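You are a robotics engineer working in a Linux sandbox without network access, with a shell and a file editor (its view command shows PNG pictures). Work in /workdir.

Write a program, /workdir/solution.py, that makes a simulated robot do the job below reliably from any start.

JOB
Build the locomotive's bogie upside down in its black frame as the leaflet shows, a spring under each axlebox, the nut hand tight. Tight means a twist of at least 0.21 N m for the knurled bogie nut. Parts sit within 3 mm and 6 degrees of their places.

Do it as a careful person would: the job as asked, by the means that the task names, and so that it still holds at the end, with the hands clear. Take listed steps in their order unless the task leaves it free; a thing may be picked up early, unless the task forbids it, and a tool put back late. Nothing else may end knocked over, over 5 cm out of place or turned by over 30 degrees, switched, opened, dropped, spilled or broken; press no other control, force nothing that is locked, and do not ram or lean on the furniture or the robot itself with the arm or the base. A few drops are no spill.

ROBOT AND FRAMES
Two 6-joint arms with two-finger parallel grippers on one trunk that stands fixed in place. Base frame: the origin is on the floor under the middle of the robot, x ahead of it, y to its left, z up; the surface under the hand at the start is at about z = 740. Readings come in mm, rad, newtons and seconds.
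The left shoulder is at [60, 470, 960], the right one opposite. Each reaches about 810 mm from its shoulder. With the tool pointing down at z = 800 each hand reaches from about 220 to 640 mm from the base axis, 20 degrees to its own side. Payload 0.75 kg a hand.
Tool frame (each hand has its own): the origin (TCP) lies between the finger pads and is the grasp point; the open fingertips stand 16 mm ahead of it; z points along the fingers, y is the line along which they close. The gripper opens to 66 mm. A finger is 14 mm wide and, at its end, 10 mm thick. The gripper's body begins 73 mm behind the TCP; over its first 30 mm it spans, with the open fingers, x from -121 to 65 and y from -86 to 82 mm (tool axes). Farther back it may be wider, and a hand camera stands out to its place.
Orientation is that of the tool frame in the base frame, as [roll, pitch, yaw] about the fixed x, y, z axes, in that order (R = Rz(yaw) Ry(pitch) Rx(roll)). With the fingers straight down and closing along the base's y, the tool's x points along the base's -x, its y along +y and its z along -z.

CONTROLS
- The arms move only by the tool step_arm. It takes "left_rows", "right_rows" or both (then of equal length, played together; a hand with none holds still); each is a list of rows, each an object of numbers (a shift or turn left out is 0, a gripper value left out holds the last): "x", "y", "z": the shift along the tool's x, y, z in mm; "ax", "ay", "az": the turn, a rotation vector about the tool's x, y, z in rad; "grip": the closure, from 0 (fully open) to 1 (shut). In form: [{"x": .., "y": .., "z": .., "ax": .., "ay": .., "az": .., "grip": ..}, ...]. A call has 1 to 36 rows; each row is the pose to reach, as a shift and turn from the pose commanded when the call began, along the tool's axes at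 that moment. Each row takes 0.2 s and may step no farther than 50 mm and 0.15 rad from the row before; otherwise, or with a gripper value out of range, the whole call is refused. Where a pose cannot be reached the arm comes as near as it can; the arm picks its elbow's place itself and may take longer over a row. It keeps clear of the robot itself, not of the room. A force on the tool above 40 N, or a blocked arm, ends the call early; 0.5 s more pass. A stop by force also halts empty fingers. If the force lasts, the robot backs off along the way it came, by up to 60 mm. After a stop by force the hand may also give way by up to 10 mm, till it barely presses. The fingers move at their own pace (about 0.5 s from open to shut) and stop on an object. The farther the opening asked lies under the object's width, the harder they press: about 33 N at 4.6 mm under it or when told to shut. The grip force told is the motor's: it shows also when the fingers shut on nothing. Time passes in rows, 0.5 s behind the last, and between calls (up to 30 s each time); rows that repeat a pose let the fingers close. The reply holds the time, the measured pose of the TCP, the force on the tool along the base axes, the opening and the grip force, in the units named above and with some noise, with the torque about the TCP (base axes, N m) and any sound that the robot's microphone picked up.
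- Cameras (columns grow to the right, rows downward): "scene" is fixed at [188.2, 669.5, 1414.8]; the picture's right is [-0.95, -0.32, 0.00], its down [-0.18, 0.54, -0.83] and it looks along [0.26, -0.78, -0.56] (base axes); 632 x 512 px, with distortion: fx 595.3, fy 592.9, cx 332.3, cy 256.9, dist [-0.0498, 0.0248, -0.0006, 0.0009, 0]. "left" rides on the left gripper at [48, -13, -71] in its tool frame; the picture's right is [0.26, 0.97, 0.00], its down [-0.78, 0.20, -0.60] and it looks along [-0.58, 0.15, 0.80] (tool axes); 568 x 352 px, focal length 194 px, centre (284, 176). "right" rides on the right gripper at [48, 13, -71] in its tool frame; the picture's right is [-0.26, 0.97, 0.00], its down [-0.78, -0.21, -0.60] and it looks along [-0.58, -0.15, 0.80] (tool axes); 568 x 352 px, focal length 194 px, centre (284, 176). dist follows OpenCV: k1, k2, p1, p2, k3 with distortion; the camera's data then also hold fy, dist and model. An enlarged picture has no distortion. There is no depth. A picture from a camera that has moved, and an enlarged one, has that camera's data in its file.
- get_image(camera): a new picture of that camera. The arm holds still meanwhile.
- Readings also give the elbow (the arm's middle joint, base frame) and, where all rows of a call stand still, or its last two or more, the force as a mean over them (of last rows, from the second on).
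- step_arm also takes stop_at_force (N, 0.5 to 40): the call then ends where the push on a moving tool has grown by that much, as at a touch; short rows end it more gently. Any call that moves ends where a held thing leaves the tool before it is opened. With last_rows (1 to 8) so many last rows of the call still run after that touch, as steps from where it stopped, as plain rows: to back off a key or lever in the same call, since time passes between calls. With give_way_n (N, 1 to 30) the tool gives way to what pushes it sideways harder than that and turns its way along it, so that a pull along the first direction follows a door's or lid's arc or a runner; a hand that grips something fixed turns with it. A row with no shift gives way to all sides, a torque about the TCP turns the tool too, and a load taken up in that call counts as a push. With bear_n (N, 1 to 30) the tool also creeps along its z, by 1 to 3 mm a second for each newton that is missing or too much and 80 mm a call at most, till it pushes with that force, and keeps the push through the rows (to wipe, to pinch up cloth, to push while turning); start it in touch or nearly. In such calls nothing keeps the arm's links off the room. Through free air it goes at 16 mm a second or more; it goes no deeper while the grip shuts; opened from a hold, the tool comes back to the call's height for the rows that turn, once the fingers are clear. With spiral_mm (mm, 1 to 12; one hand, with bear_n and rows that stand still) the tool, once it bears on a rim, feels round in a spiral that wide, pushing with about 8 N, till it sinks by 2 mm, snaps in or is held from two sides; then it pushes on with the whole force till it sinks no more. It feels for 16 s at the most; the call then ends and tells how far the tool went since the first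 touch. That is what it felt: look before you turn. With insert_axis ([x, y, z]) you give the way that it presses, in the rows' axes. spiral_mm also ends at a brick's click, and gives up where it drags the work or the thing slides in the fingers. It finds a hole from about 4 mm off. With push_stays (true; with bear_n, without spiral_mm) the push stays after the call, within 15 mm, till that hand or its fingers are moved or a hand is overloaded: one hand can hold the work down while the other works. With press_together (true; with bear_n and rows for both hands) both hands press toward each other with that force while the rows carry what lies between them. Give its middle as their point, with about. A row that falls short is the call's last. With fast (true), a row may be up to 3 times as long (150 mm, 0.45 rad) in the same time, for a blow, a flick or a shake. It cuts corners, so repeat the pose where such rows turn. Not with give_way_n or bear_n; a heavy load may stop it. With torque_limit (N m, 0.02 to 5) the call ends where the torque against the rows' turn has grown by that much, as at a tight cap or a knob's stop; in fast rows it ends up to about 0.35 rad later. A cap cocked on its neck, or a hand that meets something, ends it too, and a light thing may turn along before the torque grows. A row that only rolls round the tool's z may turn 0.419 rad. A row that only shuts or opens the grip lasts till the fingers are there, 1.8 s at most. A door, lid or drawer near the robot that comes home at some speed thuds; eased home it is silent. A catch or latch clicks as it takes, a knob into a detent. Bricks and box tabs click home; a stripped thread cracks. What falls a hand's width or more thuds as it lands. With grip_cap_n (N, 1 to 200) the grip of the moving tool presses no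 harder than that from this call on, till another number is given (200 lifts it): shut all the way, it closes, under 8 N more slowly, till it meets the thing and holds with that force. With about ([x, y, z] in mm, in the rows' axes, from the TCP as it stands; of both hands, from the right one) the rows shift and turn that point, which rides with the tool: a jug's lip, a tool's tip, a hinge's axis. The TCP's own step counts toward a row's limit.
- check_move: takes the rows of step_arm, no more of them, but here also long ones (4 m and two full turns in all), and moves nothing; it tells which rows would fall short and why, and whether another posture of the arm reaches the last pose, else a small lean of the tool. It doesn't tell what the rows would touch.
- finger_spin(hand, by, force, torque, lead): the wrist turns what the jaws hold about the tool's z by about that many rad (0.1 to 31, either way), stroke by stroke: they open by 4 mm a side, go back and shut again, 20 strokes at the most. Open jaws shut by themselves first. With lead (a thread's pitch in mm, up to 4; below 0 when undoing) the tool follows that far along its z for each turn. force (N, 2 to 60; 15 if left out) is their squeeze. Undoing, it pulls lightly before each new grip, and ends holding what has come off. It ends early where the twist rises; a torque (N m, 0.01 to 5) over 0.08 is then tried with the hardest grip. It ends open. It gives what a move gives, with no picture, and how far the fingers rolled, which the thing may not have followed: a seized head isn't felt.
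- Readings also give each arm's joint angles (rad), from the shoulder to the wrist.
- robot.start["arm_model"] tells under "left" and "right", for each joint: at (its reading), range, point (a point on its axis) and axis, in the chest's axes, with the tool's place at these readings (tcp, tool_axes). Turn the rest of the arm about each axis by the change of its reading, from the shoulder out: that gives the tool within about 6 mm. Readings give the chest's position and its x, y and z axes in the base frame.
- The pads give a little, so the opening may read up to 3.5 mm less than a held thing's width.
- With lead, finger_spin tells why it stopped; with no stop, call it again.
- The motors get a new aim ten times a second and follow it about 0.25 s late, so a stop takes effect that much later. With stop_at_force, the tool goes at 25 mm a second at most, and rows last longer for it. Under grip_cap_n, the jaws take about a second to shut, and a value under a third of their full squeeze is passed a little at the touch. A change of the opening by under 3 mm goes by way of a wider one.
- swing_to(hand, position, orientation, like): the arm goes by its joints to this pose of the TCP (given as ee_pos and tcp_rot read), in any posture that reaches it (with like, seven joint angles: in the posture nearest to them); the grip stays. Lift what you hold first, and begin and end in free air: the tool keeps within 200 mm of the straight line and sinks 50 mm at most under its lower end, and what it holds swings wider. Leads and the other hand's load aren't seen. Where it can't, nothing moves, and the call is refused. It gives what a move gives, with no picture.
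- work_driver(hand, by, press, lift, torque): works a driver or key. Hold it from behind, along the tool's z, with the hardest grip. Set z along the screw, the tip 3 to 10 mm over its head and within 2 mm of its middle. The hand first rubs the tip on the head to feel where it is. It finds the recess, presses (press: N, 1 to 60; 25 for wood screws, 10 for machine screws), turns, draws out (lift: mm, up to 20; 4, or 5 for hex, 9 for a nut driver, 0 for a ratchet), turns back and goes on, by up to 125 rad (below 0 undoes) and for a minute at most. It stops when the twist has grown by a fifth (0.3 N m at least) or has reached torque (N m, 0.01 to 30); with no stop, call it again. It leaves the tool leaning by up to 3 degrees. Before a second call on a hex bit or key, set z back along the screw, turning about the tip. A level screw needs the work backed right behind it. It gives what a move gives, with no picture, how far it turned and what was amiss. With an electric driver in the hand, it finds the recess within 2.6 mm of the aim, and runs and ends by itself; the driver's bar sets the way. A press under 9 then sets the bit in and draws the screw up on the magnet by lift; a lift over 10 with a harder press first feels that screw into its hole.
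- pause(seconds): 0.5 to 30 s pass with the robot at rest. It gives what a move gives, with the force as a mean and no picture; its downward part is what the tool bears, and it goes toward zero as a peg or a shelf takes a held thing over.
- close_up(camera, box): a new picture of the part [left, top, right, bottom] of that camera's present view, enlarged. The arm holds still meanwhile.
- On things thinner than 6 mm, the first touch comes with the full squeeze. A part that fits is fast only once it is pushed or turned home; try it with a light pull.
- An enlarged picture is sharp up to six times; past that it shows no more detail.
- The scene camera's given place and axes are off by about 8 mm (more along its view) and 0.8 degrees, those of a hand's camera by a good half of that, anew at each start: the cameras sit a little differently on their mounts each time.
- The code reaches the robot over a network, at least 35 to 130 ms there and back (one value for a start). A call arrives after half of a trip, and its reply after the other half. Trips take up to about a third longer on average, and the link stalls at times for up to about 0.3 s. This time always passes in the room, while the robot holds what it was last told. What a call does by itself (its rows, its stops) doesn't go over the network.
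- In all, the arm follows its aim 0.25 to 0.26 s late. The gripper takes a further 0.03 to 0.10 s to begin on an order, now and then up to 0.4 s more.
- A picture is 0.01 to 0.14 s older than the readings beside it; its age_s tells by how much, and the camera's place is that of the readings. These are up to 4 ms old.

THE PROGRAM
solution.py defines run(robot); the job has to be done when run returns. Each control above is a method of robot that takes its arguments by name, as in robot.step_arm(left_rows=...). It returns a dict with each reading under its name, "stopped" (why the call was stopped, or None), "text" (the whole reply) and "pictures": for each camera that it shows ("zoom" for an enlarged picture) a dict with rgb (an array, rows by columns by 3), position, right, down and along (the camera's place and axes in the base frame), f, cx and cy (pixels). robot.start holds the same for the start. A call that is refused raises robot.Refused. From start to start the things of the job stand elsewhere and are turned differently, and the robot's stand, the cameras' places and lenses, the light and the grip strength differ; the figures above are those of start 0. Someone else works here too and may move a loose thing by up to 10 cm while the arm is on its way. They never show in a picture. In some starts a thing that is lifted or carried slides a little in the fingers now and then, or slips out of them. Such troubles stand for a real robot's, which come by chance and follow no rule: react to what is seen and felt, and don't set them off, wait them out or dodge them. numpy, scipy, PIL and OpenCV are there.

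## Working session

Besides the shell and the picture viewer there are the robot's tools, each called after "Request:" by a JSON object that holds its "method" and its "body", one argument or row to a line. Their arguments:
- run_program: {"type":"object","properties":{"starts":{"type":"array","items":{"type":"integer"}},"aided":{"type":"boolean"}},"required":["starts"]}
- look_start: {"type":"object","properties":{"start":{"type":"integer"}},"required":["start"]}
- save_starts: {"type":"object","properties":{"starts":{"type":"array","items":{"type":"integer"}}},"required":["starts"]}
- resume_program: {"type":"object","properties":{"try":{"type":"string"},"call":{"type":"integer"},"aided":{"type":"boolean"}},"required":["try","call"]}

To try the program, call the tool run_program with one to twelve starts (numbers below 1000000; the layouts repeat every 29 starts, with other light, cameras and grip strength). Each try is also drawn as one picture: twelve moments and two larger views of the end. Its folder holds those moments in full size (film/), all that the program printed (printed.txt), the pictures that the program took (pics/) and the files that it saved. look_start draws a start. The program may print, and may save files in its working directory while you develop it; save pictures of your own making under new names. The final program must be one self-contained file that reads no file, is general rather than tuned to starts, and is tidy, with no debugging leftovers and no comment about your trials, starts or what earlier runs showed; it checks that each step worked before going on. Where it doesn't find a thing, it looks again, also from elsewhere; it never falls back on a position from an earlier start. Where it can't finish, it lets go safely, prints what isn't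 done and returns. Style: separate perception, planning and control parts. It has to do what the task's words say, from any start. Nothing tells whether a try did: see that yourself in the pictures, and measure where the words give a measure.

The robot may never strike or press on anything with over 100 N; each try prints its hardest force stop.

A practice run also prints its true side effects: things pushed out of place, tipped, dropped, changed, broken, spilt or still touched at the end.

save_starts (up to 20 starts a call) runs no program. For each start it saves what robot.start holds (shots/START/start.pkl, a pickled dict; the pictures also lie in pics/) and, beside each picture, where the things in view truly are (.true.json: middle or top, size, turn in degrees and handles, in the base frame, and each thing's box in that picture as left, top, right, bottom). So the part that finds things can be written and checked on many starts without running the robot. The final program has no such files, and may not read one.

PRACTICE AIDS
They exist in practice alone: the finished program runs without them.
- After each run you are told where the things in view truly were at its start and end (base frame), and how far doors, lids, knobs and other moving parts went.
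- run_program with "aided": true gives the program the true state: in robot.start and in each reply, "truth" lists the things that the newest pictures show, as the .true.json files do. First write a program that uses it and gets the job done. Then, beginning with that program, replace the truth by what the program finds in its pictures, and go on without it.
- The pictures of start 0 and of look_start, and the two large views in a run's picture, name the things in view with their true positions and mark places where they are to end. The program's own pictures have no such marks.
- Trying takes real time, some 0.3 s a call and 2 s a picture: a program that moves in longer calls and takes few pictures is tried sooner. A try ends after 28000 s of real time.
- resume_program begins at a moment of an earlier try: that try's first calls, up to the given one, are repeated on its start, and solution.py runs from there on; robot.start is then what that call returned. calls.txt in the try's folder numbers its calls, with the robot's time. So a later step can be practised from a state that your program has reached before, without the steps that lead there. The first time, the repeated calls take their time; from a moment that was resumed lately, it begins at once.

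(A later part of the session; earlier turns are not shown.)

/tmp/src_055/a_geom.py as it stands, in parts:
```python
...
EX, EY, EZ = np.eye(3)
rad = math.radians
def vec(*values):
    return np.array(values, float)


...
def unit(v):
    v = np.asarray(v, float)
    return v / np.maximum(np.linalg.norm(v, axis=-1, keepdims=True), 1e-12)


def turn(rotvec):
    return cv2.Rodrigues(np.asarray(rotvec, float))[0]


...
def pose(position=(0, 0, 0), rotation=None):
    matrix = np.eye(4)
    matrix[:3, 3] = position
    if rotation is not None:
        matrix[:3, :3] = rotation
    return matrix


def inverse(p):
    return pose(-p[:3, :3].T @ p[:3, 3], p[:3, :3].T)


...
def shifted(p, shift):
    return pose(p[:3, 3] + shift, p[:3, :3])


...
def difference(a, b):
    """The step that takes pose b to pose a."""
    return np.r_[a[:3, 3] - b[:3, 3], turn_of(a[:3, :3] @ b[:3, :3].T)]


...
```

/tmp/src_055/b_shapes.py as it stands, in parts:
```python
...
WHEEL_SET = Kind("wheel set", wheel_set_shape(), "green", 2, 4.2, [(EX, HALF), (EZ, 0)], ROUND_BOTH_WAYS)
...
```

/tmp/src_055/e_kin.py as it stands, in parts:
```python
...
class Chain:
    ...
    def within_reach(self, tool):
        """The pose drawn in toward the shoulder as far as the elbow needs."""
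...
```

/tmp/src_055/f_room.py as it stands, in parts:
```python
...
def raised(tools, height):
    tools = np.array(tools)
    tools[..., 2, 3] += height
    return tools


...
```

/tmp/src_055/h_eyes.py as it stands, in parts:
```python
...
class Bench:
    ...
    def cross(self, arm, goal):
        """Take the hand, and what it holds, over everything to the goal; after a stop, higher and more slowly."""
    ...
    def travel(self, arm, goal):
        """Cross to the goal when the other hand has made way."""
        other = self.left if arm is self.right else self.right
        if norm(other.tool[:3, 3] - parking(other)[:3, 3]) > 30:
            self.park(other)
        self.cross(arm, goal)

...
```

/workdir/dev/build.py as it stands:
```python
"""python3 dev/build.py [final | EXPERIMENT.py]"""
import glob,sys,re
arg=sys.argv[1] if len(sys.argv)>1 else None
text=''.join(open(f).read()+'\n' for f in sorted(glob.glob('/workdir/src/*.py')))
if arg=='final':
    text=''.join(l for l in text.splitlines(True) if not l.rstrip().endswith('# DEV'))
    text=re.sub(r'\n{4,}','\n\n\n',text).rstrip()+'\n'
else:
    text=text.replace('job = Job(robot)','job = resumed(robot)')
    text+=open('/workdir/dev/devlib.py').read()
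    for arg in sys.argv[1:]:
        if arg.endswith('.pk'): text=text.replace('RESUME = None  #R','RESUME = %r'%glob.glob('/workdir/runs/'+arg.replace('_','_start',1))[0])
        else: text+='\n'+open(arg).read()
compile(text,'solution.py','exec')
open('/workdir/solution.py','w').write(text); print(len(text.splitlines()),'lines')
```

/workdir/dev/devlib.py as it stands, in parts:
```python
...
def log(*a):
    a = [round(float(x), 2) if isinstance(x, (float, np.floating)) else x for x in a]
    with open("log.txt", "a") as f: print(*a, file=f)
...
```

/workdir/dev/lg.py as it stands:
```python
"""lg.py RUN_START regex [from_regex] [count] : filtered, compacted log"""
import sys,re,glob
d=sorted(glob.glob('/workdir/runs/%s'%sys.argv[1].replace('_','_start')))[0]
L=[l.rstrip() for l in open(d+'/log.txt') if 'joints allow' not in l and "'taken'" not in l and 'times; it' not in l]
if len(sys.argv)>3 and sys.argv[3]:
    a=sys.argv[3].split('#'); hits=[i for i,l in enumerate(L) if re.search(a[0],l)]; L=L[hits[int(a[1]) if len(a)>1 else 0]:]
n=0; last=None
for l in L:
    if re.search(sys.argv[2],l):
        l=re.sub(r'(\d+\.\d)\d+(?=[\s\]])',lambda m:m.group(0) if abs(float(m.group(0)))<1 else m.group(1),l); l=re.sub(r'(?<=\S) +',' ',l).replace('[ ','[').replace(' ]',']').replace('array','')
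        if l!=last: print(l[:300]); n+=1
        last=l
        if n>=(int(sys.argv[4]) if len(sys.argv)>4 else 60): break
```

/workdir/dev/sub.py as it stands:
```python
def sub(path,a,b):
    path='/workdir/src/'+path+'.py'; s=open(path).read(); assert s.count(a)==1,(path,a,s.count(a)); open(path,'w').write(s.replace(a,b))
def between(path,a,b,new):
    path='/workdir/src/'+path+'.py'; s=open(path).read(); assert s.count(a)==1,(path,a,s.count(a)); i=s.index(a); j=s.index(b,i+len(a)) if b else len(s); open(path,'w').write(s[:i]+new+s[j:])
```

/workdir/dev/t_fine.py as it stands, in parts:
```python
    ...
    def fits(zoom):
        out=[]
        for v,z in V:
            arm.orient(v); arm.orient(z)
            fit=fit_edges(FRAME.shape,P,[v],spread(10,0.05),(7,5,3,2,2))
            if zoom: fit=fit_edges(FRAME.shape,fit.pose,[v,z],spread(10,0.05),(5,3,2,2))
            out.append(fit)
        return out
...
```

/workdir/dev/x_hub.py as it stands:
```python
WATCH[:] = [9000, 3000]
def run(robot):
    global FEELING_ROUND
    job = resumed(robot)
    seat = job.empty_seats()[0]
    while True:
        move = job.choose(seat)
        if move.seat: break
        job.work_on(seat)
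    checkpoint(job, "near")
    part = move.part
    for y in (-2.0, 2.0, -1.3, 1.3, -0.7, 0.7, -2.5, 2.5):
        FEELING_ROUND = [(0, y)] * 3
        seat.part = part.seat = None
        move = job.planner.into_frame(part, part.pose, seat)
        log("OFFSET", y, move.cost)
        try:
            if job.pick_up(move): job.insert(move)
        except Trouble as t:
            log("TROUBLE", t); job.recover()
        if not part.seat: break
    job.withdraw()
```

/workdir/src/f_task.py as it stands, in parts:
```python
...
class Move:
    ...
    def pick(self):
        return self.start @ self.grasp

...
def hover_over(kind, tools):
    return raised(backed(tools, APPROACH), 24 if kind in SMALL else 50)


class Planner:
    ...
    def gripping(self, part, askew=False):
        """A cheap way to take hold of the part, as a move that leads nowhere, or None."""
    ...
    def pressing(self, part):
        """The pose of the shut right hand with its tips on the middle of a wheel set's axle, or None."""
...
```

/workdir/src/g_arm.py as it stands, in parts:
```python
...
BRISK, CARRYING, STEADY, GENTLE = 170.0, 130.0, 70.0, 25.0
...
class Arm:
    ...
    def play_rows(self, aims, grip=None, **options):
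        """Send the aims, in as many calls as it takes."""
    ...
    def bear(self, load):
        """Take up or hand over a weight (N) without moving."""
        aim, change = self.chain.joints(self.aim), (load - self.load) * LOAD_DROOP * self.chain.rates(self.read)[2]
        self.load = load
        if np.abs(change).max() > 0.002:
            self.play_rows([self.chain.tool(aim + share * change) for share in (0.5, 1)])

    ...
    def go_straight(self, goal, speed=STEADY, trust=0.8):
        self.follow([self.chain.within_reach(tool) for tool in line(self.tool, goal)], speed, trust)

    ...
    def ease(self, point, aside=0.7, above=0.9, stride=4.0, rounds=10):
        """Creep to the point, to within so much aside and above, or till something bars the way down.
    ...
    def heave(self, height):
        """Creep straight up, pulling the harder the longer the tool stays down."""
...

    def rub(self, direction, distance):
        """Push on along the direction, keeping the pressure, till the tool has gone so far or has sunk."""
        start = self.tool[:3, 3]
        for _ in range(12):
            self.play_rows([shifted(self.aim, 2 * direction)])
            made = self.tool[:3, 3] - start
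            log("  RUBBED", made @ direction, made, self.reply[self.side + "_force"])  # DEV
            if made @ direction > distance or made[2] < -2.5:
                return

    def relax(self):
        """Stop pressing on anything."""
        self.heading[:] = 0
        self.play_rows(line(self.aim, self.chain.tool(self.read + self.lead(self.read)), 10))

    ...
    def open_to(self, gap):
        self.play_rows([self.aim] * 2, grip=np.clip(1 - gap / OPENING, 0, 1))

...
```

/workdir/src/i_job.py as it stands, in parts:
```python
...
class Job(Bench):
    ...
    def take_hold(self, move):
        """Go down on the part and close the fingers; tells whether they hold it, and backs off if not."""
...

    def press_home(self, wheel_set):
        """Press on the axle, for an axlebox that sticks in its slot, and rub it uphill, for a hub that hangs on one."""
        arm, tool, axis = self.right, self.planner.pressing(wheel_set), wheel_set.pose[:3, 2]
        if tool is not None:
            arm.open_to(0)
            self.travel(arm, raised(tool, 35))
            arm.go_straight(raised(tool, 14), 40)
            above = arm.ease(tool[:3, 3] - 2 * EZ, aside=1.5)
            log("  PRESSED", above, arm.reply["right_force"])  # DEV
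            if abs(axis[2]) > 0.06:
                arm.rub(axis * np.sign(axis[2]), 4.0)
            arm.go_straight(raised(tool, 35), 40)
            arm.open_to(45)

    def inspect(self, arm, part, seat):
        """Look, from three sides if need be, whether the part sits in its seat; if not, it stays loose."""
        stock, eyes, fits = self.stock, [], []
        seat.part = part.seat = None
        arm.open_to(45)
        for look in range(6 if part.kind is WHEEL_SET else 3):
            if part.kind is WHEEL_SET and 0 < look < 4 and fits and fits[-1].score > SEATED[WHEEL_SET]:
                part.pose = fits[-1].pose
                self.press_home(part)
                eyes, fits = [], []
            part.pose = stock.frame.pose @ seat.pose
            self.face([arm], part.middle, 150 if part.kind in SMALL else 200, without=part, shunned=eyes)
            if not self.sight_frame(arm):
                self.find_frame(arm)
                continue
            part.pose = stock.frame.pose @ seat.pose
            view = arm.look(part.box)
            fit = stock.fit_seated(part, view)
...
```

```bash
cd /workdir && python3 dev/lg.py 057_51 'OFFSET|SEATED|PRESSED|RUBBED|down|STOP|TROUBLE|PLAN|BARRED|!!|LOST' '' 120| cut -c1-170
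```

```text
OFFSET -2.0 3.54
  down 10.68
  SEATED wheel set 0.73 543 [0.5 0.58 -0.11 -0.31 -0.06 -0.19] true [608.8 -293.2 784.] tilt 32 in frame [61. 0.41 44.]
OFFSET 2.0 3.3
  down 9.39
  SEATED wheel set 0.73 555 [0.38 0.77 -0.03 0.05 0.01 -0.13] true [604.8 -294.2 784.] tilt 124 in frame [61. 0.41 44.]
OFFSET -1.3 3.26
  down 11.34
  SEATED wheel set 0.74 523 [0.61 -3.0 5.1 8.8 1.6 -0.25] true [604.9 -298.2 789.] tilt 147 in frame [60.3 -3.5 49.]
  PRESSED 5.3 [8.8, 2.7, 8.9]
  RUBBED -0.04 [0.21 -0. 0.] [-6.1, -1.3, 8.2]
  RUBBED -0.03 [0.21 0. 0.] [-9.1, -3.7, 7.5]
  RUBBED -0.04 [0.31 0.01 0.01] [-11.0, -5.4, 9.1]
  RUBBED -0.05 [0.21 -0.01 0.01] [3.9, 0.1, 7.5]
  RUBBED -0.03 [0.17 -0.01 0.05] [-12.4, -6.3, 5.9]
  RUBBED 0.07 [0.18 0.1 0.05] [-12.6, -7.0, 5.9]
  RUBBED 0.13 [-0.16 0.08 0.16] [-15.6, -7.9, 3.6]
  RUBBED 0.26 [-0.05 0.23 0.14] [-17.8, -9.4, 4.0]
  RUBBED 1.1 [-0.16 1.0 0.35] [-18.4, -10.1, 4.6]
  RUBBED 3.3 [-0.37 3.2 0.76] [-16.7, -11.4, 4.7]
  RUBBED 4.9 [-0.54 4.8 0.64] [-17.6, -9.7, 4.3]
  SEATED wheel set 0.74 532 [0.66 -2.4 5.0 8.8 1.6 0.47] true [604.9 -297.2 789.] tilt 144 in frame [60.4 -2.5 49.]
  PRESSED 5.3 [-10.6, -4.3, 6.9]
  RUBBED -0.02 [0.1 -0. 0.] [-12.8, -6.5, 7.0]
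  RUBBED 0.13 [0.2 0.14 0.19] [-18.7, -7.6, 7.5]
  RUBBED 0.04 [0.2 0.05 0.19] [-18.6, -8.6, 6.1]
  RUBBED 0.15 [0.21 0.16 0.2] [-17.8, -8.4, 6.4]
  RUBBED 0.15 [0.17 0.16 0.13] [-17.9, -9.4, 4.6]
  RUBBED 0.39 [0.54 0.48 0.16] [-18.4, -9.5, 5.1]
  RUBBED 0.5 [0.54 0.59 0.16] [-11.3, -6.6, 4.6]
  RUBBED 0.57 [0.52 0.67 0.13] [-12.3, -8.1, 5.1]
  RUBBED 0.94 [0.52 0.98 0.54] [-15.2, -9.8, 4.7]
  RUBBED 3.6 [-0.24 3.6 0.57] [-15.6, -10.2, 3.6]
  RUBBED 6.6 [-0.36 6.6 1.0] [-18.0, -10.6, 4.4]
  SEATED wheel set 0.74 543 [0.69 -1.5 5.2 8.6 1.5 0.2] true [604.9 -296.2 790.] tilt 144 in frame [60.6 -1.5 50.]
  PRESSED 5.6 [5.9, 2.4, 9.6]
  RUBBED -0.02 [0.1 -0. 0.] [-2.0, -0.6, 8.6]
  RUBBED -0.05 [0.21 -0. -0.1] [-3.1, -1.5, 8.6]
  RUBBED -0.05 [0.21 -0. -0.1] [-3.5, -2.1, 7.3]
  RUBBED -0.09 [0.27 -0.01 -0.17] [-6.4, -2.4, 6.4]
  RUBBED 0.01 [0.25 0.08 -0.1] [-9.2, -5.4, 6.5]
  RUBBED 0.02 [0.25 0.08 -0.1] [-8.4, -5.8, 6.2]
  RUBBED 0.14 [0.31 0.22 -0.07] [-17.9, -10.2, 5.4]
  RUBBED 0.25 [0.38 0.33 -0.04] [-18.2, -11.1, 5.0]
  RUBBED 16.6 [-6.2 16.7 -5.1] [-18.4, -7.4, 1.0]
  SEATED wheel set 0.71 531 [0.07 0.44 -0.03 -0.29 -0.05 0.26] true [603.8 -294.2 784.] tilt 146 in frame [60.0 0.59 44.]
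OFFSET 1.3 3.27
  down 9.4
  SEATED wheel set 0.74 572 [-0.08 2.3 5.3 -9.3 -1.7 -0.42] true [603.8 -292.2 789.] tilt 103 in frame [61.3 2.3 49.]
  PRESSED 5.2 [-4.6, -1.7, 7.2]
  RUBBED -0.1 [-0. 0.1 0.] [-1.6, -0.5, 7.7]
  RUBBED -0.13 [-0.12 0.09 -0.14] [-0.7, 0.8, 7.8]
  RUBBED -0.12 [-0.13 0.07 -0.14] [-0.9, 0.3, 6.3]
  RUBBED -0.22 [-0.13 0.18 -0.14] [0.5, 3.1, 7.4]
  RUBBED -0.21 [-0.22 0.18 -0.01] [1.0, 2.4, 7.4]
  RUBBED -0.2 [-0.2 0.18 0.02] [2.2, 2.3, 7.3]
  RUBBED -0.16 [-0.4 0.08 -0.09] [15.2, 8.4, 7.0]
  RUBBED -0.15 [-0.47 0.07 -0.01] [14.1, 9.3, 8.4]
  RUBBED -0.14 [-0.47 0.06 -0.01] [12.8, 9.4, 6.7]
  RUBBED -0.08 [-0.53 -0.01 0.04] [13.9, 9.4, 6.7]
  RUBBED 0.02 [-0.55 -0.12 0.01] [13.7, 11.1, 6.3]
  RUBBED 0.2 [-0.9 -0.38 -0.07] [16.4, 11.3, 6.2]
  SEATED wheel set 0.7 519 [0.5 -1.3 0.14 -0.39 -0.07 -0.23] true [603.9 -296.2 784.] tilt 101 in frame [60.6 -1.5 44.]
OFFSET -0.7 3.27
  down 9.19
  SEATED wheel set 0.71 547 [0.36 -0.28 -0.28 -0.41 -0.07 -0.02] true [601.9 -295.2 784.] tilt 56 in frame [59.8 -0.4 44.]
OFFSET 0.7 3.25
  down 9.57
  SEATED wheel set 0.66 616 [-0.19 2.8 6.9 -11.5 -2.0 -0.55] true [600.8 -292.2 789.] tilt 15 in frame [60.5 3.5 49.]
  PRESSED 3.5 [-6.3, -1.5, 6.6]
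  RUBBED 0.0 [0. 0. 0.] [-5.5, -0.3, 7.5]
  RUBBED 0.0 [0. 0. 0.] [-6.6, -0.8, 6.0]
  RUBBED -0.03 [-0.1 -0.01 -0.1] [9.4, 5.2, 7.9]
  RUBBED -0.03 [-0.1 -0.01 -0.1] [10.3, 5.8, 8.4]
  RUBBED -0.01 [-0.11 -0.03 -0.11] [10.2, 6.7, 7.8]
  RUBBED 0.06 [-0.27 -0.14 -0.13] [15.6, 8.6, 8.2]
  RUBBED 0.06 [-0.33 -0.13 -0.07] [14.6, 8.6, 6.2]
  RUBBED 0.14 [-0.44 -0.24 -0.07] [15.5, 9.6, 6.9]
  RUBBED 0.25 [-0.7 -0.38 0.] [15.7, 10.2, 5.2]
  RUBBED 0.39 [-0.6 -0.48 0.1] [2.4, 5.9, 4.1]
  RUBBED 0.66 [-0.99 -0.85 0.02] [15.8, 11.0, 4.1]
  RUBBED 1.2 [-0.69 -1.3 0.22] [17.0, 11.6, 3.7]
  SEATED wheel set 0.74 590 [-0.33 2.7 5.1 -9.2 -1.6 -0.28] true [600.8 -292.2 789.] tilt 14 in frame [60.5 3.5 49.]
  PRESSED 5.8 [-16.6, -5.6, 6.8]
  RUBBED -0.02 [-0.1 0.01 -0.] [0.4, 0.6, 7.7]
  RUBBED -0.02 [-0.1 0.01 -0.] [2.9, 1.8, 8.1]
  RUBBED -0.02 [-0.21 -0.02 0.] [3.0, 1.7, 8.1]
  RUBBED -0.03 [-0.19 -0. 0.03] [-1.3, 1.4, 7.1]
  RUBBED -0.05 [-0.29 -0.01 -0.08] [13.6, 8.1, 8.5]
  RUBBED -0.06 [-0.36 -0.01 -0.01] [13.4, 8.6, 9.1]
  RUBBED -0.03 [-0.58 -0.08 -0.03] [15.0, 9.1, 8.4]
  RUBBED 0.2 [-1.1 -0.39 0.1] [16.3, 9.8, 7.5]
  RUBBED 0.29 [-1.1 -0.48 0.11] [15.5, 9.8, 7.7]
  RUBBED 0.4 [-1.1 -0.59 0.11] [14.8, 10.5, 6.4]
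  RUBBED 0.49 [-1.1 -0.67 0.17] [14.3, 10.3, 6.9]
  RUBBED 0.67 [-1.3 -0.89 0.24] [17.0, 11.3, 5.5]
  SEATED wheel set 0.74 576 [-0.23 1.9 5.2 -9.1 -1.6 -0.4] true [600.8 -293.2 789.] tilt 14 in frame [60.3 2.5 49.]
  PRESSED 5.7 [-3.9, -1.1, 8.9]
  RUBBED 0.0 [0.1 -0. -0.1] [-10.9, -2.4, 7.8]
  RUBBED -0.07 [0.12 0.1 0.04] [-10.0, -2.9, 7.4]
  RUBBED -0.06 [0.22 0.09 -0.06] [5.0, 4.8, 9.3]
  RUBBED -0.05 [0.22 0.08 -0.07] [2.7, 3.5, 7.7]
  RUBBED -0.06 [0.12 0.07 -0.07] [3.0, 3.3, 7.7]
  RUBBED -0.05 [0.06 0.04 -0.09] [12.6, 8.6, 9.3]
  RUBBED 0.02 [0.06 -0.03 -0.1] [12.7, 9.5, 7.6]
  RUBBED 0.02 [-0. -0.03 -0.03] [12.6, 8.8, 8.5]
  RUBBED 0.15 [-0.18 -0.18 0.01] [14.2, 8.7, 9.5]
  RUBBED 0.24 [-0.26 -0.29 0.04] [14.6, 10.9, 7.3]
  RUBBED 0.42 [-0.34 -0.48 0.07] [14.1, 11.1, 7.4]
  RUBBED 0.52 [-0.34 -0.59 0.07] [14.2, 11.3, 6.4]
  SEATED wheel set 0.73 521 [0.38 -1.1 0.06 -0.31 -0.06 -0.12] true [601.9 -296.2 784.] tilt 11 in frame [60.8 -0.57 44.]
OFFSET -2.5 3.25
  down 8.28
  SEATED wheel set 0.7 544 [0.83 -1.4 -0.15 -0.29 -0.05 -0.15] true [599.9 -297.2 784.] tilt 11 in frame [60.6 -1.5 44.]
OFFSET 2.5 3.23
TROUBLE the wheel set could not be lined up
```

```bash
cd /workdir && python3 - <<'E'
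exec(open('dev/sub.py').read())
between('i_job','    def press_home','    def inspect','''    def press_home(self, wheel_set):
        """Press on the axle, in case an axlebox under it has stuck in its slot."""
        arm, tool = self.right, self.planner.pressing(wheel_set)
        if tool is not None:
            arm.open_to(0)
            self.travel(arm, raised(tool, 35))
            arm.go_straight(raised(tool, 14), 40)
            above = arm.ease(tool[:3, 3] - 2 * EZ, aside=1.5)
            log("  PRESSED", above, arm.reply["right_force"])  # DEV
            arm.go_straight(raised(tool, 35), 40)
            arm.open_to(45)

    def unhook(self, wheel_set):
        """Push the axle toward its high end, so that the hub which hangs on an axlebox slips down beside it."""
        move, axis = self.planner.gripping(wheel_set), wheel_set.pose[:3, 2]
        if move:
            arm = move.arm
            arm.open_to(move.opening)
            self.travel(arm, arm.chain.within_reach(hover_over(WHEEL_SET, move.pick)))
            if self.take_hold(move):
                arm.shove(axis * np.sign(axis[2]), 3.5)
                arm.open_to(move.opening)
                arm.go_straight(hover_over(WHEEL_SET, arm.tool), 50)
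            arm.open_to(45)

''')
sub('i_job','''                part.pose = fits[-1].pose
                self.press_home(part)
''','''                part.pose = fits[-1].pose
                (self.unhook if abs(part.pose[2, 2]) > math.sin(rad(5)) else self.press_home)(part)
''')
between('g_arm','    def rub(','    def relax(','''    def shove(self, direction, distance):
        """Push ever harder along the direction, till the tool has gone so far."""
        start = self.tool[:3, 3]
        for _ in range(10):
            if (self.tool[:3, 3] - start) @ direction < distance:
                self.play_rows([shifted(self.aim, 2 * direction)])
                log("  SHOVED", (self.tool[:3, 3] - start) @ direction, self.tool[:3, 3] - start, self.reply[self.side + "_force"])  # DEV
        self.relax()

''')
E
sed -i 's/for y in (-2.0.*/for y in (-1.3, 1.3, -1.7, 1.7, -1.3, 1.0, -1.5, 1.5, -1.0, 1.3):/' dev/x_hub.py
python3 dev/build.py '056_51/job_*near.pk' dev/x_hub.py
```

```text
3494 lines
```

Request:
{"method": "resume_program", "body": {
  "try": "056_start51",
  "call": 476,
  "aided": true
}}

```text
start 51: the program ran to its end; ended at 1003 s after 161 calls; force stops 0; side effects: none; picture: runs/058_start51/film.png
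truly, at the start (base frame, mm): bogie frame middle [540.0, -313.0, 779.0], turned 9.0 degrees; bogie spring middle [413.0, 38.0, 757.0], turned -47.0 degrees; bronze axlebox middle [445.0, -180.0, 761.0], turned 158.0 degrees; bogie spring middle [428.0, -13.0, 757.0], turned 91.0 degrees; bronze axlebox middle [377.0, 111.0, 749.0], turned 124.0 degrees; bogie spring middle [382.0, -59.0, 747.0], turned -168.0 degrees; bronze axlebox middle [528.0, 35.0, 761.0], turned 115.0 degrees; bogie spring middle [443.0, 109.0, 757.0], turned 31.0 degrees; bronze axlebox middle [380.0, -9.0, 751.0], turned -32.0 degrees; wheel set middle [608.0, 145.0, 784.0], turned -170.0 degrees; wheel set middle [623.0, -3.0, 789.0], turned 88.0 degrees; keep plate middle [575.0, -100.0, 764.0], turned 0.0 degrees; thick washer middle [437.0, -95.0, 760.0], turned -90.0 degrees; bogie parts board middle [537.0, -5.0, 766.0], turned -90.0 degrees; whistle disc middle [559.0, 293.0, 758.0], turned -90.0 degrees; copper washer middle [563.0, 350.0, 759.0], turned -90.0 degrees
truly, at the end (base frame, mm): bogie frame middle [532.0, -315.0, 779.0], turned 10.0 degrees; bogie spring middle [468.0, -296.0, 761.0], turned -125.0 degrees; bronze axlebox middle [586.0, -275.0, 779.0], turned -170.0 degrees; bronze axlebox middle [468.0, -296.0, 779.0], turned 10.0 degrees; bronze axlebox middle [478.0, -350.0, 796.0], turned 35.0 degrees; bronze axlebox middle [597.0, -334.0, 779.0], turned 10.0 degrees; wheel set middle [591.0, -301.0, 789.0], turned -129.0 degrees; wheel set middle [623.0, -3.0, 789.0], turned 88.0 degrees; keep plate middle [575.0, -100.0, 764.0], turned 0.0 degrees; thick washer middle [437.0, -95.0, 760.0], turned -90.0 degrees; knurled bogie nut middle [556.0, -415.0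, 749.0], turned -6.0 degrees; green t-shirt middle [557.0, -659.0, 773.0]; whistle parts board middle [599.0, 465.0, 753.0], turned -90.0 degrees; whistle disc middle [559.0, 293.0, 758.0], turned -90.0 degrees; whistle bowl middle [627.0, 295.0, 799.0], turned -90.0 degrees
```

```bash
cd /workdir && python3 dev/lg.py 058_51 'OFFSET|SEATED|PRESSED|SHOVED|down|STOP|TROUBLE|PLAN|BARRED|!!|LOST' '' 120| cut -c1-150
```

```text
OFFSET -1.3 3.54
  down 7.99
  SEATED wheel set 0.68 565 [0.03 -0.85 -0.04 -0.53 -0.1 0.11] true [604.9 -296.2 784.] tilt 56 in frame [59.6 -1.3 44.]
OFFSET 1.3 3.28
  down 9.65
  SEATED wheel set 0.68 620 [-0.66 2.1 7.3 -11.4 -2.1 -0.16] true [603.8 -292.2 790.] tilt 72 in frame [60.3 2.5 50.]
  SHOVED -0.13 [-0.1 0.1 -0.11] [-7.9, -4.4, 6.0]
  SHOVED -0.16 [-0.17 0.12 -0.07] [-5.9, -2.6, 7.3]
  SHOVED -0.2 [-0.16 0.17 -0.05] [-4.4, -0.6, 7.1]
  SHOVED -0.32 [-0.26 0.27 -0.06] [1.4, 3.9, 5.6]
  SHOVED -0.28 [-0.27 0.23 -0.06] [2.0, 3.8, 5.1]
  SHOVED -0.15 [-0.13 0.1 -0.12] [3.2, 5.2, 5.3]
  SHOVED -0.14 [-0.15 0.11 -0.04] [5.8, 6.9, 3.6]
  SHOVED -0.07 [-0.33 -0.01 -0.12] [6.8, 7.5, 2.7]
  SHOVED 0.03 [-0.31 -0.11 -0.11] [5.5, 6.5, 4.7]
  SHOVED 0.12 [-0.61 -0.2 0.19] [8.5, 8.6, 1.3]
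  SEATED wheel set 0.79 565 [-0.82 3.2 4.8 -9.0 -1.6 -0.06] true [601.8 -292.2 789.] tilt 78 in frame [59.5 3.7 49.]
  SHOVED -0.11 [-0.06 0.1 0.03] [1.9, 0.2, 6.4]
  SHOVED -0.06 [0.02 0.08 0.07] [0.0, 0.6, 7.1]
  SHOVED -0.09 [-0.08 0.07 -0.04] [-0.2, -0.5, 5.9]
  SHOVED -0.04 [-0.2 0. 0.01] [4.1, 2.5, 5.1]
  SHOVED 0.01 [-0.28 -0.06 0.] [0.0, 2.0, 3.8]
  SHOVED 0.17 [-0.71 -0.28 0.15] [6.2, 3.4, 2.9]
  SHOVED 0.08 [-0.91 -0.22 0.15] [4.5, 3.9, 3.3]
  SHOVED 0.08 [-1. -0.23 0.22] [4.0, 5.3, 2.0]
  SHOVED 0.08 [-1.0 -0.22 0.34] [5.9, 5.2, 1.2]
  SHOVED 0.04 [-0.83 -0.11 0.49] [5.4, 5.8, 1.9]
  SEATED wheel set 0.75 475 [-0.69 3.7 5.3 -9.5 -1.7 0.34] true [600.8 -292.2 789.] tilt 79 in frame [60.5 3.5 49.]
  SHOVED 0.0 [0. 0. 0.] [-1.5, -1.3, 8.0]
  SHOVED -0.09 [0.03 0.11 0.02] [-2.6, -0.2, 7.3]
  SHOVED -0.08 [-0.04 0.08 0.02] [2.5, 0.8, 6.1]
  SHOVED -0.07 [-0.05 0.07 0.08] [1.8, 1.2, 5.6]
  SHOVED -0.14 [-0.33 0.08 0.01] [2.8, 1.8, 3.6]
  SHOVED -0.14 [-0.27 0.08 -0.05] [4.0, 2.5, 3.7]
  SHOVED 0.0 [-0.42 -0.09 -0.02] [3.0, 4.2, 2.9]
  SHOVED 0.04 [-0.56 -0.14 0.03] [4.2, 3.8, 3.9]
  SHOVED 0.02 [-0.64 -0.14 0.04] [5.1, 5.6, 2.6]
  SHOVED -0.11 [-0.77 0.02 0.28] [10.2, 7.2, 1.9]
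  SEATED wheel set 0.76 501 [-0.79 3.6 4.8 -9.2 -1.7 0.53] true [600.8 -292.2 789.] tilt 79 in frame [60.5 3.5 49.]
  SEATED wheel set 0.72 543 [0.08 2.9 6.4 -9.1 -1.6 0.48] true [600.8 -292.2 789.] tilt 79 in frame [60.5 3.5 49.]
  SEATED wheel set 0.59 616 [-0.62 4.3 5.7 -7.2 -1.2 0.6] true [600.8 -292.2 789.] tilt 79 in frame [60.5 3.5 49.]
  UNSEATED
```

```bash
cd /workdir && python3 - <<'E'
exec(open('dev/sub.py').read())
sub('i_job','''        """Push the axle toward its high end, so that the hub which hangs on an axlebox slips down beside it."""''',
'''        """Bear the axle and push it toward its high end, so that the hub which hangs on an axlebox drops beside it."""''')
sub('i_job','''                arm.shove(axis * np.sign(axis[2]), 3.5)
''','''                arm.bear(WHEEL_SET.weight)
                arm.heave(4)
                arm.shove(axis * np.sign(axis[2]) * (1, 1, 0), 3.5)
                arm.bear(0.0)
''')
E
python3 dev/build.py '056_51/job_*near.pk' dev/x_hub.py
```

```text
3497 lines
```

Request:
{"method": "resume_program", "body": {
  "try": "056_start51",
  "call": 476,
  "aided": true
}}

```text
start 51: the program ran to its end; ended at 1829 s after 746 calls; force stops 0; side effects: none; picture: runs/059_start51/film.png
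truly, at the start (base frame, mm): bogie frame middle [540.0, -313.0, 779.0], turned 9.0 degrees; bogie spring middle [413.0, 38.0, 757.0], turned -47.0 degrees; bronze axlebox middle [445.0, -180.0, 761.0], turned 158.0 degrees; bogie spring middle [428.0, -13.0, 757.0], turned 91.0 degrees; bronze axlebox middle [377.0, 111.0, 749.0], turned 124.0 degrees; bogie spring middle [382.0, -59.0, 747.0], turned -168.0 degrees; bronze axlebox middle [528.0, 35.0, 761.0], turned 115.0 degrees; bogie spring middle [443.0, 109.0, 757.0], turned 31.0 degrees; bronze axlebox middle [380.0, -9.0, 751.0], turned -32.0 degrees; wheel set middle [608.0, 145.0, 784.0], turned -170.0 degrees; wheel set middle [623.0, -3.0, 789.0], turned 88.0 degrees; keep plate middle [575.0, -100.0, 764.0], turned 0.0 degrees; thick washer middle [437.0, -95.0, 760.0], turned -90.0 degrees; bogie parts board middle [537.0, -5.0, 766.0], turned -90.0 degrees; whistle disc middle [559.0, 293.0, 758.0], turned -90.0 degrees; copper washer middle [563.0, 350.0, 759.0], turned -90.0 degrees
truly, at the end (base frame, mm): bogie frame middle [526.0, -311.0, 779.0], turned 14.0 degrees; bogie spring middle [461.0, -297.0, 761.0], turned -121.0 degrees; bronze axlebox middle [577.0, -268.0, 779.0], turned -166.0 degrees; bronze axlebox middle [461.0, -297.0, 779.0], turned 14.0 degrees; bogie spring middle [577.0, -268.0, 761.0], turned -169.0 degrees; bronze axlebox middle [490.0, -335.0, 751.0], turned -168.0 degrees; bogie spring middle [476.0, -355.0, 761.0], turned 12.0 degrees; bronze axlebox middle [592.0, -326.0, 779.0], turned 14.0 degrees; wheel set middle [585.0, -297.0, 784.0], turned -166.0 degrees; wheel set middle [623.0, -3.0, 789.0], turned 88.0 degrees; keep plate middle [575.0, -100.0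, 764.0], turned 0.0 degrees; thick washer middle [437.0, -95.0, 760.0], turned -90.0 degrees; knurled bogie nut middle [556.0, -415.0, 749.0], turned -6.0 degrees; green t-shirt middle [557.0, -659.0, 773.0]; whistle parts board middle [599.0, 465.0, 753.0], turned -90.0 degrees; whistle disc middle [559.0, 293.0, 758.0], turned -90.0 degrees
```

```bash
cd /workdir && ls runs | tail -2; python3 dev/lg.py 059_51 'OFFSET|SEATED|PRESSED|SHOVED|down|STOP|TROUBLE|PLAN|BARRED|!!|LOST' '' 120| cut -c1-150
```

```text
058_start51
059_start51
OFFSET -1.3 3.54
  down 8.17
  SEATED wheel set 0.71 552 [0.42 -0.57 -0.06 -0.51 -0.09 -0.03] true [605.9 -295.2 784.] tilt 33 in frame [59.8 -0.4 44.]
OFFSET 1.3 3.29
  down 9.6
  SEATED wheel set 0.72 587 [-0.06 2.2 5.2 -9.3 -1.7 -0.65] true [604.8 -293.2 790.] tilt 53 in frame [60.1 1.5 50.]
  SEATED wheel set 0.73 598 [-0.44 1.9 5.5 -10.1 -1.8 -0.26] true [599.8 -294.2 789.] tilt 57 in frame [60.3 2.5 49.]
  SHOVED -0.15 [0.03 0.16 0.24] [7.2, 2.0, -14.9]
  SHOVED 0.8 [1.4 -0.58 5.3] [10.5, 4.2, -11.9]
  SHOVED 1.4 [1.9 -1.1 6.2] [12.3, 6.2, -11.4]
  SHOVED 1.2 [1.9 -0.96 6.4] [10.9, 5.8, -10.6]
  SHOVED 1.2 [2.0 -0.9 6.7] [10.5, 5.7, -11.7]
  SHOVED 1.0 [1.9 -0.7 6.8] [11.2, 5.9, -10.1]
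  SHOVED 0.99 [2.4 -0.59 7.2] [15.2, 8.1, -11.0]
  SHOVED 1.0 [2.5 -0.59 7.5] [12.4, 8.4, -11.3]
  SHOVED 1.0 [2.4 -0.6 7.5] [18.4, 11.2, -11.7]
  SHOVED 1.0 [2.4 -0.61 7.6] [17.0, 10.0, -11.2]
  SEATED wheel set 0.74 584 [-0.21 2.7 5.2 -9.4 -1.7 -0.43] true [597.8 -294.2 790.] tilt 54 in frame [59.3 2.7 50.]
  SHOVED 0.16 [1.4 0.1 5.2] [14.2, 4.6, -11.4]
  SHOVED 1.4 [1.5 -1.2 5.6] [10.5, 4.7, -11.4]
  SHOVED 2.6 [2.1 -2.3 6.1] [9.8, 4.6, -11.4]
  SHOVED 2.4 [2.0 -2.1 6.3] [16.9, 7.8, -11.8]
  SHOVED 2.4 [1.9 -2.2 6.5] [16.7, 8.9, -11.9]
  SHOVED 2.3 [1.9 -2.1 6.6] [16.1, 8.1, -12.0]
  SHOVED 2.8 [1.2 -2.7 6.3] [20.3, 9.2, -10.8]
  SHOVED 2.9 [1.1 -2.7 6.4] [15.7, 8.5, -12.0]
  SHOVED 2.7 [1.0 -2.6 6.7] [14.4, 7.8, -12.1]
  SHOVED 2.8 [1.0 -2.7 6.8] [14.1, 9.4, -9.7]
  SEATED wheel set 0.71 547 [-0.36 0.56 -0.15 -0.2 -0.04 0.07] true [597.9 -296.2 784.] tilt 56 in frame [60.0 0.59 44.]
OFFSET -1.7 3.04
  down 10.19
  SEATED wheel set 0.71 469 [0.24 -2.4 5.3 9.0 1.6 -0.14] true [596.9 -299.2 790.] tilt 48 in frame [59.4 -2.3 50.]
  SHOVED 0.31 [0.12 0.34 0.42] [3.8, 0.6, -12.6]
  SHOVED 0.45 [0.55 0.57 0.78] [1.7, -1.3, -12.0]
  SHOVED 0.49 [0.57 0.61 1.0] [0.3, -2.1, -11.9]
  SHOVED 0.29 [0.87 0.46 1.4] [-0.8, -2.9, -11.0]
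  SHOVED 0.4 [0.99 0.59 2.1] [-1.6, -2.0, -10.9]
  SHOVED 0.33 [1.1 0.55 2.4] [-1.3, -4.1, -11.1]
  SHOVED 1.0 [0.96 1.2 3.] [-1.8, -5.1, -10.0]
  SHOVED 1.0 [0.88 1.2 3.2] [-3.7, -5.9, -11.5]
  SHOVED 4.5 [1.5 4.9 5.4] [-4.8, -6.0, -10.3]
  SEATED wheel set 0.7 558 [-0.3 0.54 -0.3 0.13 0.02 -0.61] true [596.8 -292.2 784.] tilt 57 in frame [60.4 0.45 44.]
OFFSET 1.7 3.02
  BARRED 12.09
  down 8.07
  SEATED wheel set 0.72 532 [-0.52 0.58 -0.18 0.28 0.06 -0.01] true [595.8 -292.2 784.] tilt 55 in frame [59.4 0.66 44.]
OFFSET -1.3 3.04
  down 10.15
  SEATED wheel set 0.73 491 [-0.33 -0.84 -0.17 0.14 0.03 -0.13] true [595.8 -293.2 784.] tilt 56 in frame [59.2 -0.32 44.]
OFFSET 1.0 3.0
  down 10.19
  SEATED wheel set 0.73 601 [-0.32 1.7 5.5 -8.8 -1.9 -0.47] true [595.8 -291.2 790.] tilt 50 in frame [59.6 1.6 50.]
  SHOVED -0.31 [0.05 0.33 0.47] [2.8, 1.4, -12.1]
  SHOVED 0.74 [0.73 -0.61 2.0] [10.5, 6.0, -11.7]
  SHOVED 0.43 [0.89 -0.27 3.1] [14.8, 8.4, -11.4]
  SHOVED 0.42 [1. -0.23 3.4] [13.5, 7.7, -11.5]
  SHOVED 0.38 [0.96 -0.19 3.7] [12.8, 7.3, -10.8]
  SHOVED 0.48 [1.1 -0.25 3.8] [14.1, 7.9, -11.3]
  SHOVED 0.55 [1.1 -0.33 3.7] [18.1, 11.3, -11.6]
  SHOVED 0.56 [1.1 -0.35 3.8] [17.2, 11.3, -12.0]
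  SHOVED 0.65 [1.0 -0.45 3.9] [18.6, 11.5, -12.2]
  SHOVED 0.64 [1. -0.45 4.0] [17.7, 12.9, -12.9]
  SEATED wheel set 0.66 611 [-1.1 3.9 4.6 -7.6 -1.6 0.08] true [593.8 -289.3 789.] tilt 62 in frame [59.0 3.8 49.]
  SHOVED -0.1 [0.12 0.13 0.33] [3.1, 2.9, -13.0]
  SHOVED -0.06 [-0.17 0.02 0.55] [10.7, 4.8, -11.7]
  SHOVED 0.61 [0.15 -0.59 0.78] [11.7, 4.8, -10.7]
  SHOVED 1.3 [0.53 -1.2 1.3] [12.2, 6.4, -11.9]
  SHOVED 1.8 [0.75 -1.7 1.6] [11.5, 6.3, -11.6]
  SHOVED 2.7 [1.0 -2.6 1.9] [12.0, 7.0, -12.4]
  SHOVED 2.7 [1.1 -2.5 2.2] [12.2, 7.4, -11.9]
  SHOVED 2.8 [1.0 -2.6 2.3] [13.0, 8.4, -11.0]
  SHOVED 2.7 [0.99 -2.6 2.4] [16.9, 10.7, -11.4]
  SHOVED 2.8 [1.0 -2.7 2.5] [17.1, 10.6, -12.2]
  SEATED wheel set 0.72 590 [-0.49 1.9 5.4 -8.7 -1.8 0.14] true [594.8 -291.3 790.] tilt 62 in frame [59.6 1.6 50.]
  SHOVED 0.0 [0.03 0. 0.32] [4.5, 1.1, -13.8]
  SHOVED -0.0 [0.15 0.03 0.65] [4.5, 2.3, -12.9]
  SHOVED 1.5 [0.55 -1.4 1.1] [4.1, 2.5, -11.5]
  SHOVED 1.8 [0.88 -1.7 1.6] [3.4, 2.7, -12.4]
  SHOVED 2.7 [1.0 -2.6 1.9] [2.2, 2.8, -11.6]
  SHOVED 2.8 [0.94 -2.7 2.3] [1.8, 3.0, -11.8]
  SHOVED 2.9 [1.0 -2.7 2.8] [1.8, 3.3, -11.4]
  SHOVED 2.8 [1.4 -2.6 3.3] [5.3, 4.8, -12.1]
  SHOVED 2.7 [1.3 -2.5 3.6] [2.7, 4.1, -11.0]
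  SHOVED 2.7 [1.1 -2.6 3.8] [3.0, 4.8, -12.2]
  SEATED wheel set 0.74 562 [0.49 0.55 0.49 -0.11 -0.02 -0.06] true [596.8 -292.2 784.] tilt 35 in frame [60.4 0.45 44.]
OFFSET -1.5 2.98
  down 9.52
  SEATED wheel set 0.74 475 [0.76 -2.0 5.1 9.3 2.0 0.59] true [596.9 -295.2 790.] tilt 29 in frame [59.7 -2.4 50.]
  SHOVED 0.64 [-0.22 0.61 0.28] [5.3, 1.2, -12.4]
  SHOVED 0.79 [-0.3 0.75 0.8] [-1.3, -0.8, -10.7]
  SHOVED 0.93 [-0.25 0.9 1.0] [-0.9, -2.4, -10.5]
  SHOVED 0.86 [-0.24 0.84 1.3] [-2.1, -3.1, -11.2]
  SHOVED 0.91 [-0.36 0.86 1.6] [-2.4, -3.3, -10.7]
  SHOVED 0.94 [-0.54 0.86 1.8] [-2.4, -3.9, -11.2]
  SHOVED 1.0 [-0.58 0.97 2.0] [-2.7, -4.5, -12.0]
  SHOVED 1.1 [-0.66 1. 2.2] [-2.4, -5.5, -12.0]
  SHOVED 2.9 [-0.11 3.0 3.8] [-2.3, -5.0, -10.1]
  SHOVED 5.8 [-0.22 6.0 4.8] [-6.3, -5.4, -9.3]
  SEATED wheel set 0.7 546 [0.31 -0.44 -0.22 0.08 0.02 0.23] true [595.8 -287.2 784.] tilt 34 in frame [59.9 0.52 44.]
OFFSET 1.5 3.25
  down 9.58
  SEATED wheel set 0.73 597 [-0.4 2.9 5.1 -8.8 -2.3 -0.49] true [593.8 -285.3 789.] tilt 16 in frame [59.4 2.7 49.]
  SHOVED 0.59 [2.1 -0.07 6.9] [7.9, 4.0, -11.3]
  SHOVED 1.6 [2.7 -1.0 7.2] [7.0, 4.9, -11.6]
  SHOVED 1.4 [2.9 -0.79 7.5] [8.3, 4.4, -10.7]
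  SHOVED 1.4 [3. -0.8 7.8] [6.0, 4.9, -10.2]
  SHOVED 1.2 [3.4 -0.48 8.3] [14.5, 8.4, -11.1]
  SHOVED 1.4 [3.4 -0.65 8.5] [10.9, 7.1, -12.2]
  SHOVED 1.4 [3.5 -0.66 8.7] [11.4, 7.4, -10.9]
  SHOVED 1.3 [3.6 -0.46 8.9] [10.6, 8.7, -10.4]
  SHOVED 1.4 [3.7 -0.6 9.0] [10.9, 7.8, -11.1]
  SHOVED 2.9 [4.5 -1.9 9.3] [9.8, 7.7, -9.9]
  SEATED wheel set 0.64 607 [-1.0 3.8 4.3 -6.9 -1.7 0.26] true [593.8 -286.3 789.] tilt 12 in frame [59.4 2.7 49.]
  SHOVED 1.9 [1.8 -1.5 4.3] [5.7, 3.2, -12.1]
  SHOVED 2.0 [2.1 -1.5 4.8] [4.1, 2.9, -12.6]
  SHOVED 2.0 [2.1 -1.5 4.9] [3.6, 3.0, -12.2]
  SHOVED 2.0 [2.3 -1.5 5.3] [9.6, 5.9, -12.2]
  SHOVED 2.1 [2.4 -1.5 5.5] [10.2, 7.1, -11.4]
  SHOVED 2.4 [2.6 -1.9 5.7] [9.7, 7.0, -11.1]
  SHOVED 2.5 [2.6 -1.9 6.0] [9.2, 7.1, -11.0]
```

```bash
cd /workdir && grep -n "^def \|^[A-Z]" src/a_geom.py | head -50 | cut -c1-110 | paste - - | head -30; python3 - <<'E'
exec(open('dev/sub.py').read())
between('i_job','    def unhook','    def inspect','''    def unhook(self, wheel_set):
        """Free a hub that hangs on an axlebox: take most of the slant out of the axle, and push it toward that hub."""
        move, uphill = self.planner.gripping(wheel_set), wheel_set.pose[:3, 2] * np.sign(wheel_set.pose[2, 2])
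        if move:
            arm, hub = move.arm, pose(wheel_set.middle + 40 * uphill)
            arm.open_to(move.opening)
            self.travel(arm, arm.chain.within_reach(hover_over(WHEEL_SET, move.pick)))
            if self.take_hold(move):
                arm.bear(WHEEL_SET.weight)
                arm.go_straight(hub @ pose(rotation=turn(0.65 * uphill[2] * np.cross(EZ, uphill))) @ inverse(hub) @ arm.tool, GENTLE, trust=0)
                log("  LEVELLED", arm.tool[:3, 3] - move.pick[:3, 3], np.degrees(difference(arm.tool, move.pick)[3:]), arm.reply["right_force"])  # DEV
                arm.shove(uphill * (1, 1, 0), 4.0)
                arm.bear(0.0)
                arm.open_to(move.opening)
                arm.go_straight(hover_over(WHEEL_SET, arm.tool), 50)
            arm.open_to(45)

''')
E
python3 dev/build.py '056_51/job_*near.pk' dev/x_hub.py; python3 - <<'E'
exec(open('/workdir/dev/env.py').read())
u=unit(vec(0,1,0.16)); print(turn(0.65*u[2]*np.cross(EZ,u))@u)
E
```

```text
18:EX, EY, EZ = np.eye(3)	22:def vec(*values):
26:def norm(v):	30:def unit(v):
35:def turn(rotvec):	39:def turn_of(matrix):
43:def rot_x(a):	48:def rot_y(a):
53:def rot_z(a):	58:def pose(position=(0, 0, 0), rotation=None):
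66:def inverse(p):	70:def apply(p, points):
74:def shifted(p, shift):	78:def nudged(p, step):
83:def difference(a, b):	88:def blend(a, b, share):
92:def angle_between(a, b):	96:def swing(a, b):
104:def wrap(angle):	108:def circle(radius, count):
113:def corners(low, high):	
3498 lines
[0.   1.   0.06]
```

Request:
{"method": "resume_program", "body": {
  "try": "056_start51",
  "call": 476,
  "aided": true
}}

```text
start 51: the program ran to its end; ended at 1293 s after 283 calls; force stops 0; side effects: none; picture: runs/060_start51/film.png
truly, at the start (base frame, mm): bogie frame middle [540.0, -313.0, 779.0], turned 9.0 degrees; bogie spring middle [413.0, 38.0, 757.0], turned -47.0 degrees; bronze axlebox middle [445.0, -180.0, 761.0], turned 158.0 degrees; bogie spring middle [428.0, -13.0, 757.0], turned 91.0 degrees; bronze axlebox middle [377.0, 111.0, 749.0], turned 124.0 degrees; bogie spring middle [382.0, -59.0, 747.0], turned -168.0 degrees; bronze axlebox middle [528.0, 35.0, 761.0], turned 115.0 degrees; bogie spring middle [443.0, 109.0, 757.0], turned 31.0 degrees; bronze axlebox middle [380.0, -9.0, 751.0], turned -32.0 degrees; wheel set middle [608.0, 145.0, 784.0], turned -170.0 degrees; wheel set middle [623.0, -3.0, 789.0], turned 88.0 degrees; keep plate middle [575.0, -100.0, 764.0], turned 0.0 degrees; thick washer middle [437.0, -95.0, 760.0], turned -90.0 degrees; bogie parts board middle [537.0, -5.0, 766.0], turned -90.0 degrees; whistle disc middle [559.0, 293.0, 758.0], turned -90.0 degrees; copper washer middle [563.0, 350.0, 759.0], turned -90.0 degrees
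truly, at the end (base frame, mm): bogie frame middle [533.0, -315.0, 779.0], turned 10.0 degrees; bogie spring middle [468.0, -295.0, 761.0], turned -125.0 degrees; bronze axlebox middle [587.0, -275.0, 779.0], turned -170.0 degrees; bronze axlebox middle [468.0, -295.0, 779.0], turned 10.0 degrees; bogie spring middle [587.0, -276.0, 761.0], turned -174.0 degrees; bronze axlebox middle [493.0, -315.0, 760.0], turned -116.0 degrees; bronze axlebox middle [597.0, -334.0, 779.0], turned 10.0 degrees; wheel set middle [441.0, -502.0, 779.0], turned -15.0 degrees; wheel set middle [623.0, -3.0, 789.0], turned 88.0 degrees; keep plate middle [575.0, -100.0, 764.0], turned 0.0 degrees; thick washer middle [437.0, -95.0, 760.0], turned -90.0 degrees; knurled bogie nut middle [556.0, -415.0, 749.0], turned -6.0 degrees; green t-shirt middle [557.0, -659.0, 773.0]; whistle parts board middle [599.0, 465.0, 753.0], turned -90.0 degrees; whistle disc middle [559.0, 293.0, 758.0], turned -90.0 degrees; whistle bowl middle [627.0, 295.0, 799.0], turned -90.0 degrees
```

```bash
cd /workdir && python3 dev/lg.py 060_51 'OFFSET|SEATED|PRESSED|SHOVED|LEVELLED|down|STOP|TROUBLE|PLAN|BARRED|!!|LOST' '' 300| cut -c1-130 | awk '/SHOVED/{l=$0;n++;next} {if(n)print l, "x" n; n=0; print}'
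```

```text
OFFSET -1.3 3.54
  down 8.84
  SEATED wheel set 0.7 538 [0.82 -0.99 -0.37 -0.42 -0.08 -0.02] true [606.9 -295.2 784.] tilt 15 in frame [60.8 -0.57 44.]
OFFSET 1.3 3.29
  down 9.67
  SEATED wheel set 0.69 564 [-0.28 3.5 6.0 -9.1 -1.6 -0.32] true [605.8 -290.2 789.] tilt 28 in frame [60.7 4.5 49.]
  LEVELLED [1.7 -0.18 5.8] [6.2 -0.02 0.52] [16.2, 7.0, -12.4]
  SHOVED 4.4 [-0.18 -4.6 0.06] [14.5, 6.9, -12.3] x3
  SEATED wheel set 0.74 548 [0.02 0.86 0.03 -0.05 -0.01 -0.] true [606.8 -293.2 784.] tilt 34 in frame [60.1 1.5 44.]
OFFSET -1.7 3.28
  down 10.94
  SEATED wheel set 0.74 557 [0.49 0.21 -0.13 -0.03 -0.01 -0.04] true [601.9 -295.2 784.] tilt 7 in frame [60.0 0.59 44.]
OFFSET 1.7 3.26
  down 10.37
  SEATED wheel set 0.73 595 [0.05 1.5 5.5 -9.0 -1.6 -0.45] true [601.8 -294.2 790.] tilt 17 in frame [60.1 1.5 50.]
  LEVELLED [2.0 -0.2 6.5] [5.4 -1.3 -0.95] [0.6, 0.1, -1.9]
  SHOVED 2.9 [-1.9 -3.3 -0.92] [3.5, 6.3, -3.9] x10
  SEATED wheel set 0.72 585 [0.54 -0.36 -0.09 -0.24 -0.04 -0.05] true [601.9 -296.2 784.] tilt 11 in frame [59.8 -0.4 44.]
OFFSET -1.3 3.24
  BARRED 12.23
  BARRED 11.99
  BARRED 16.55
TROUBLE the wheel set does not go in
```

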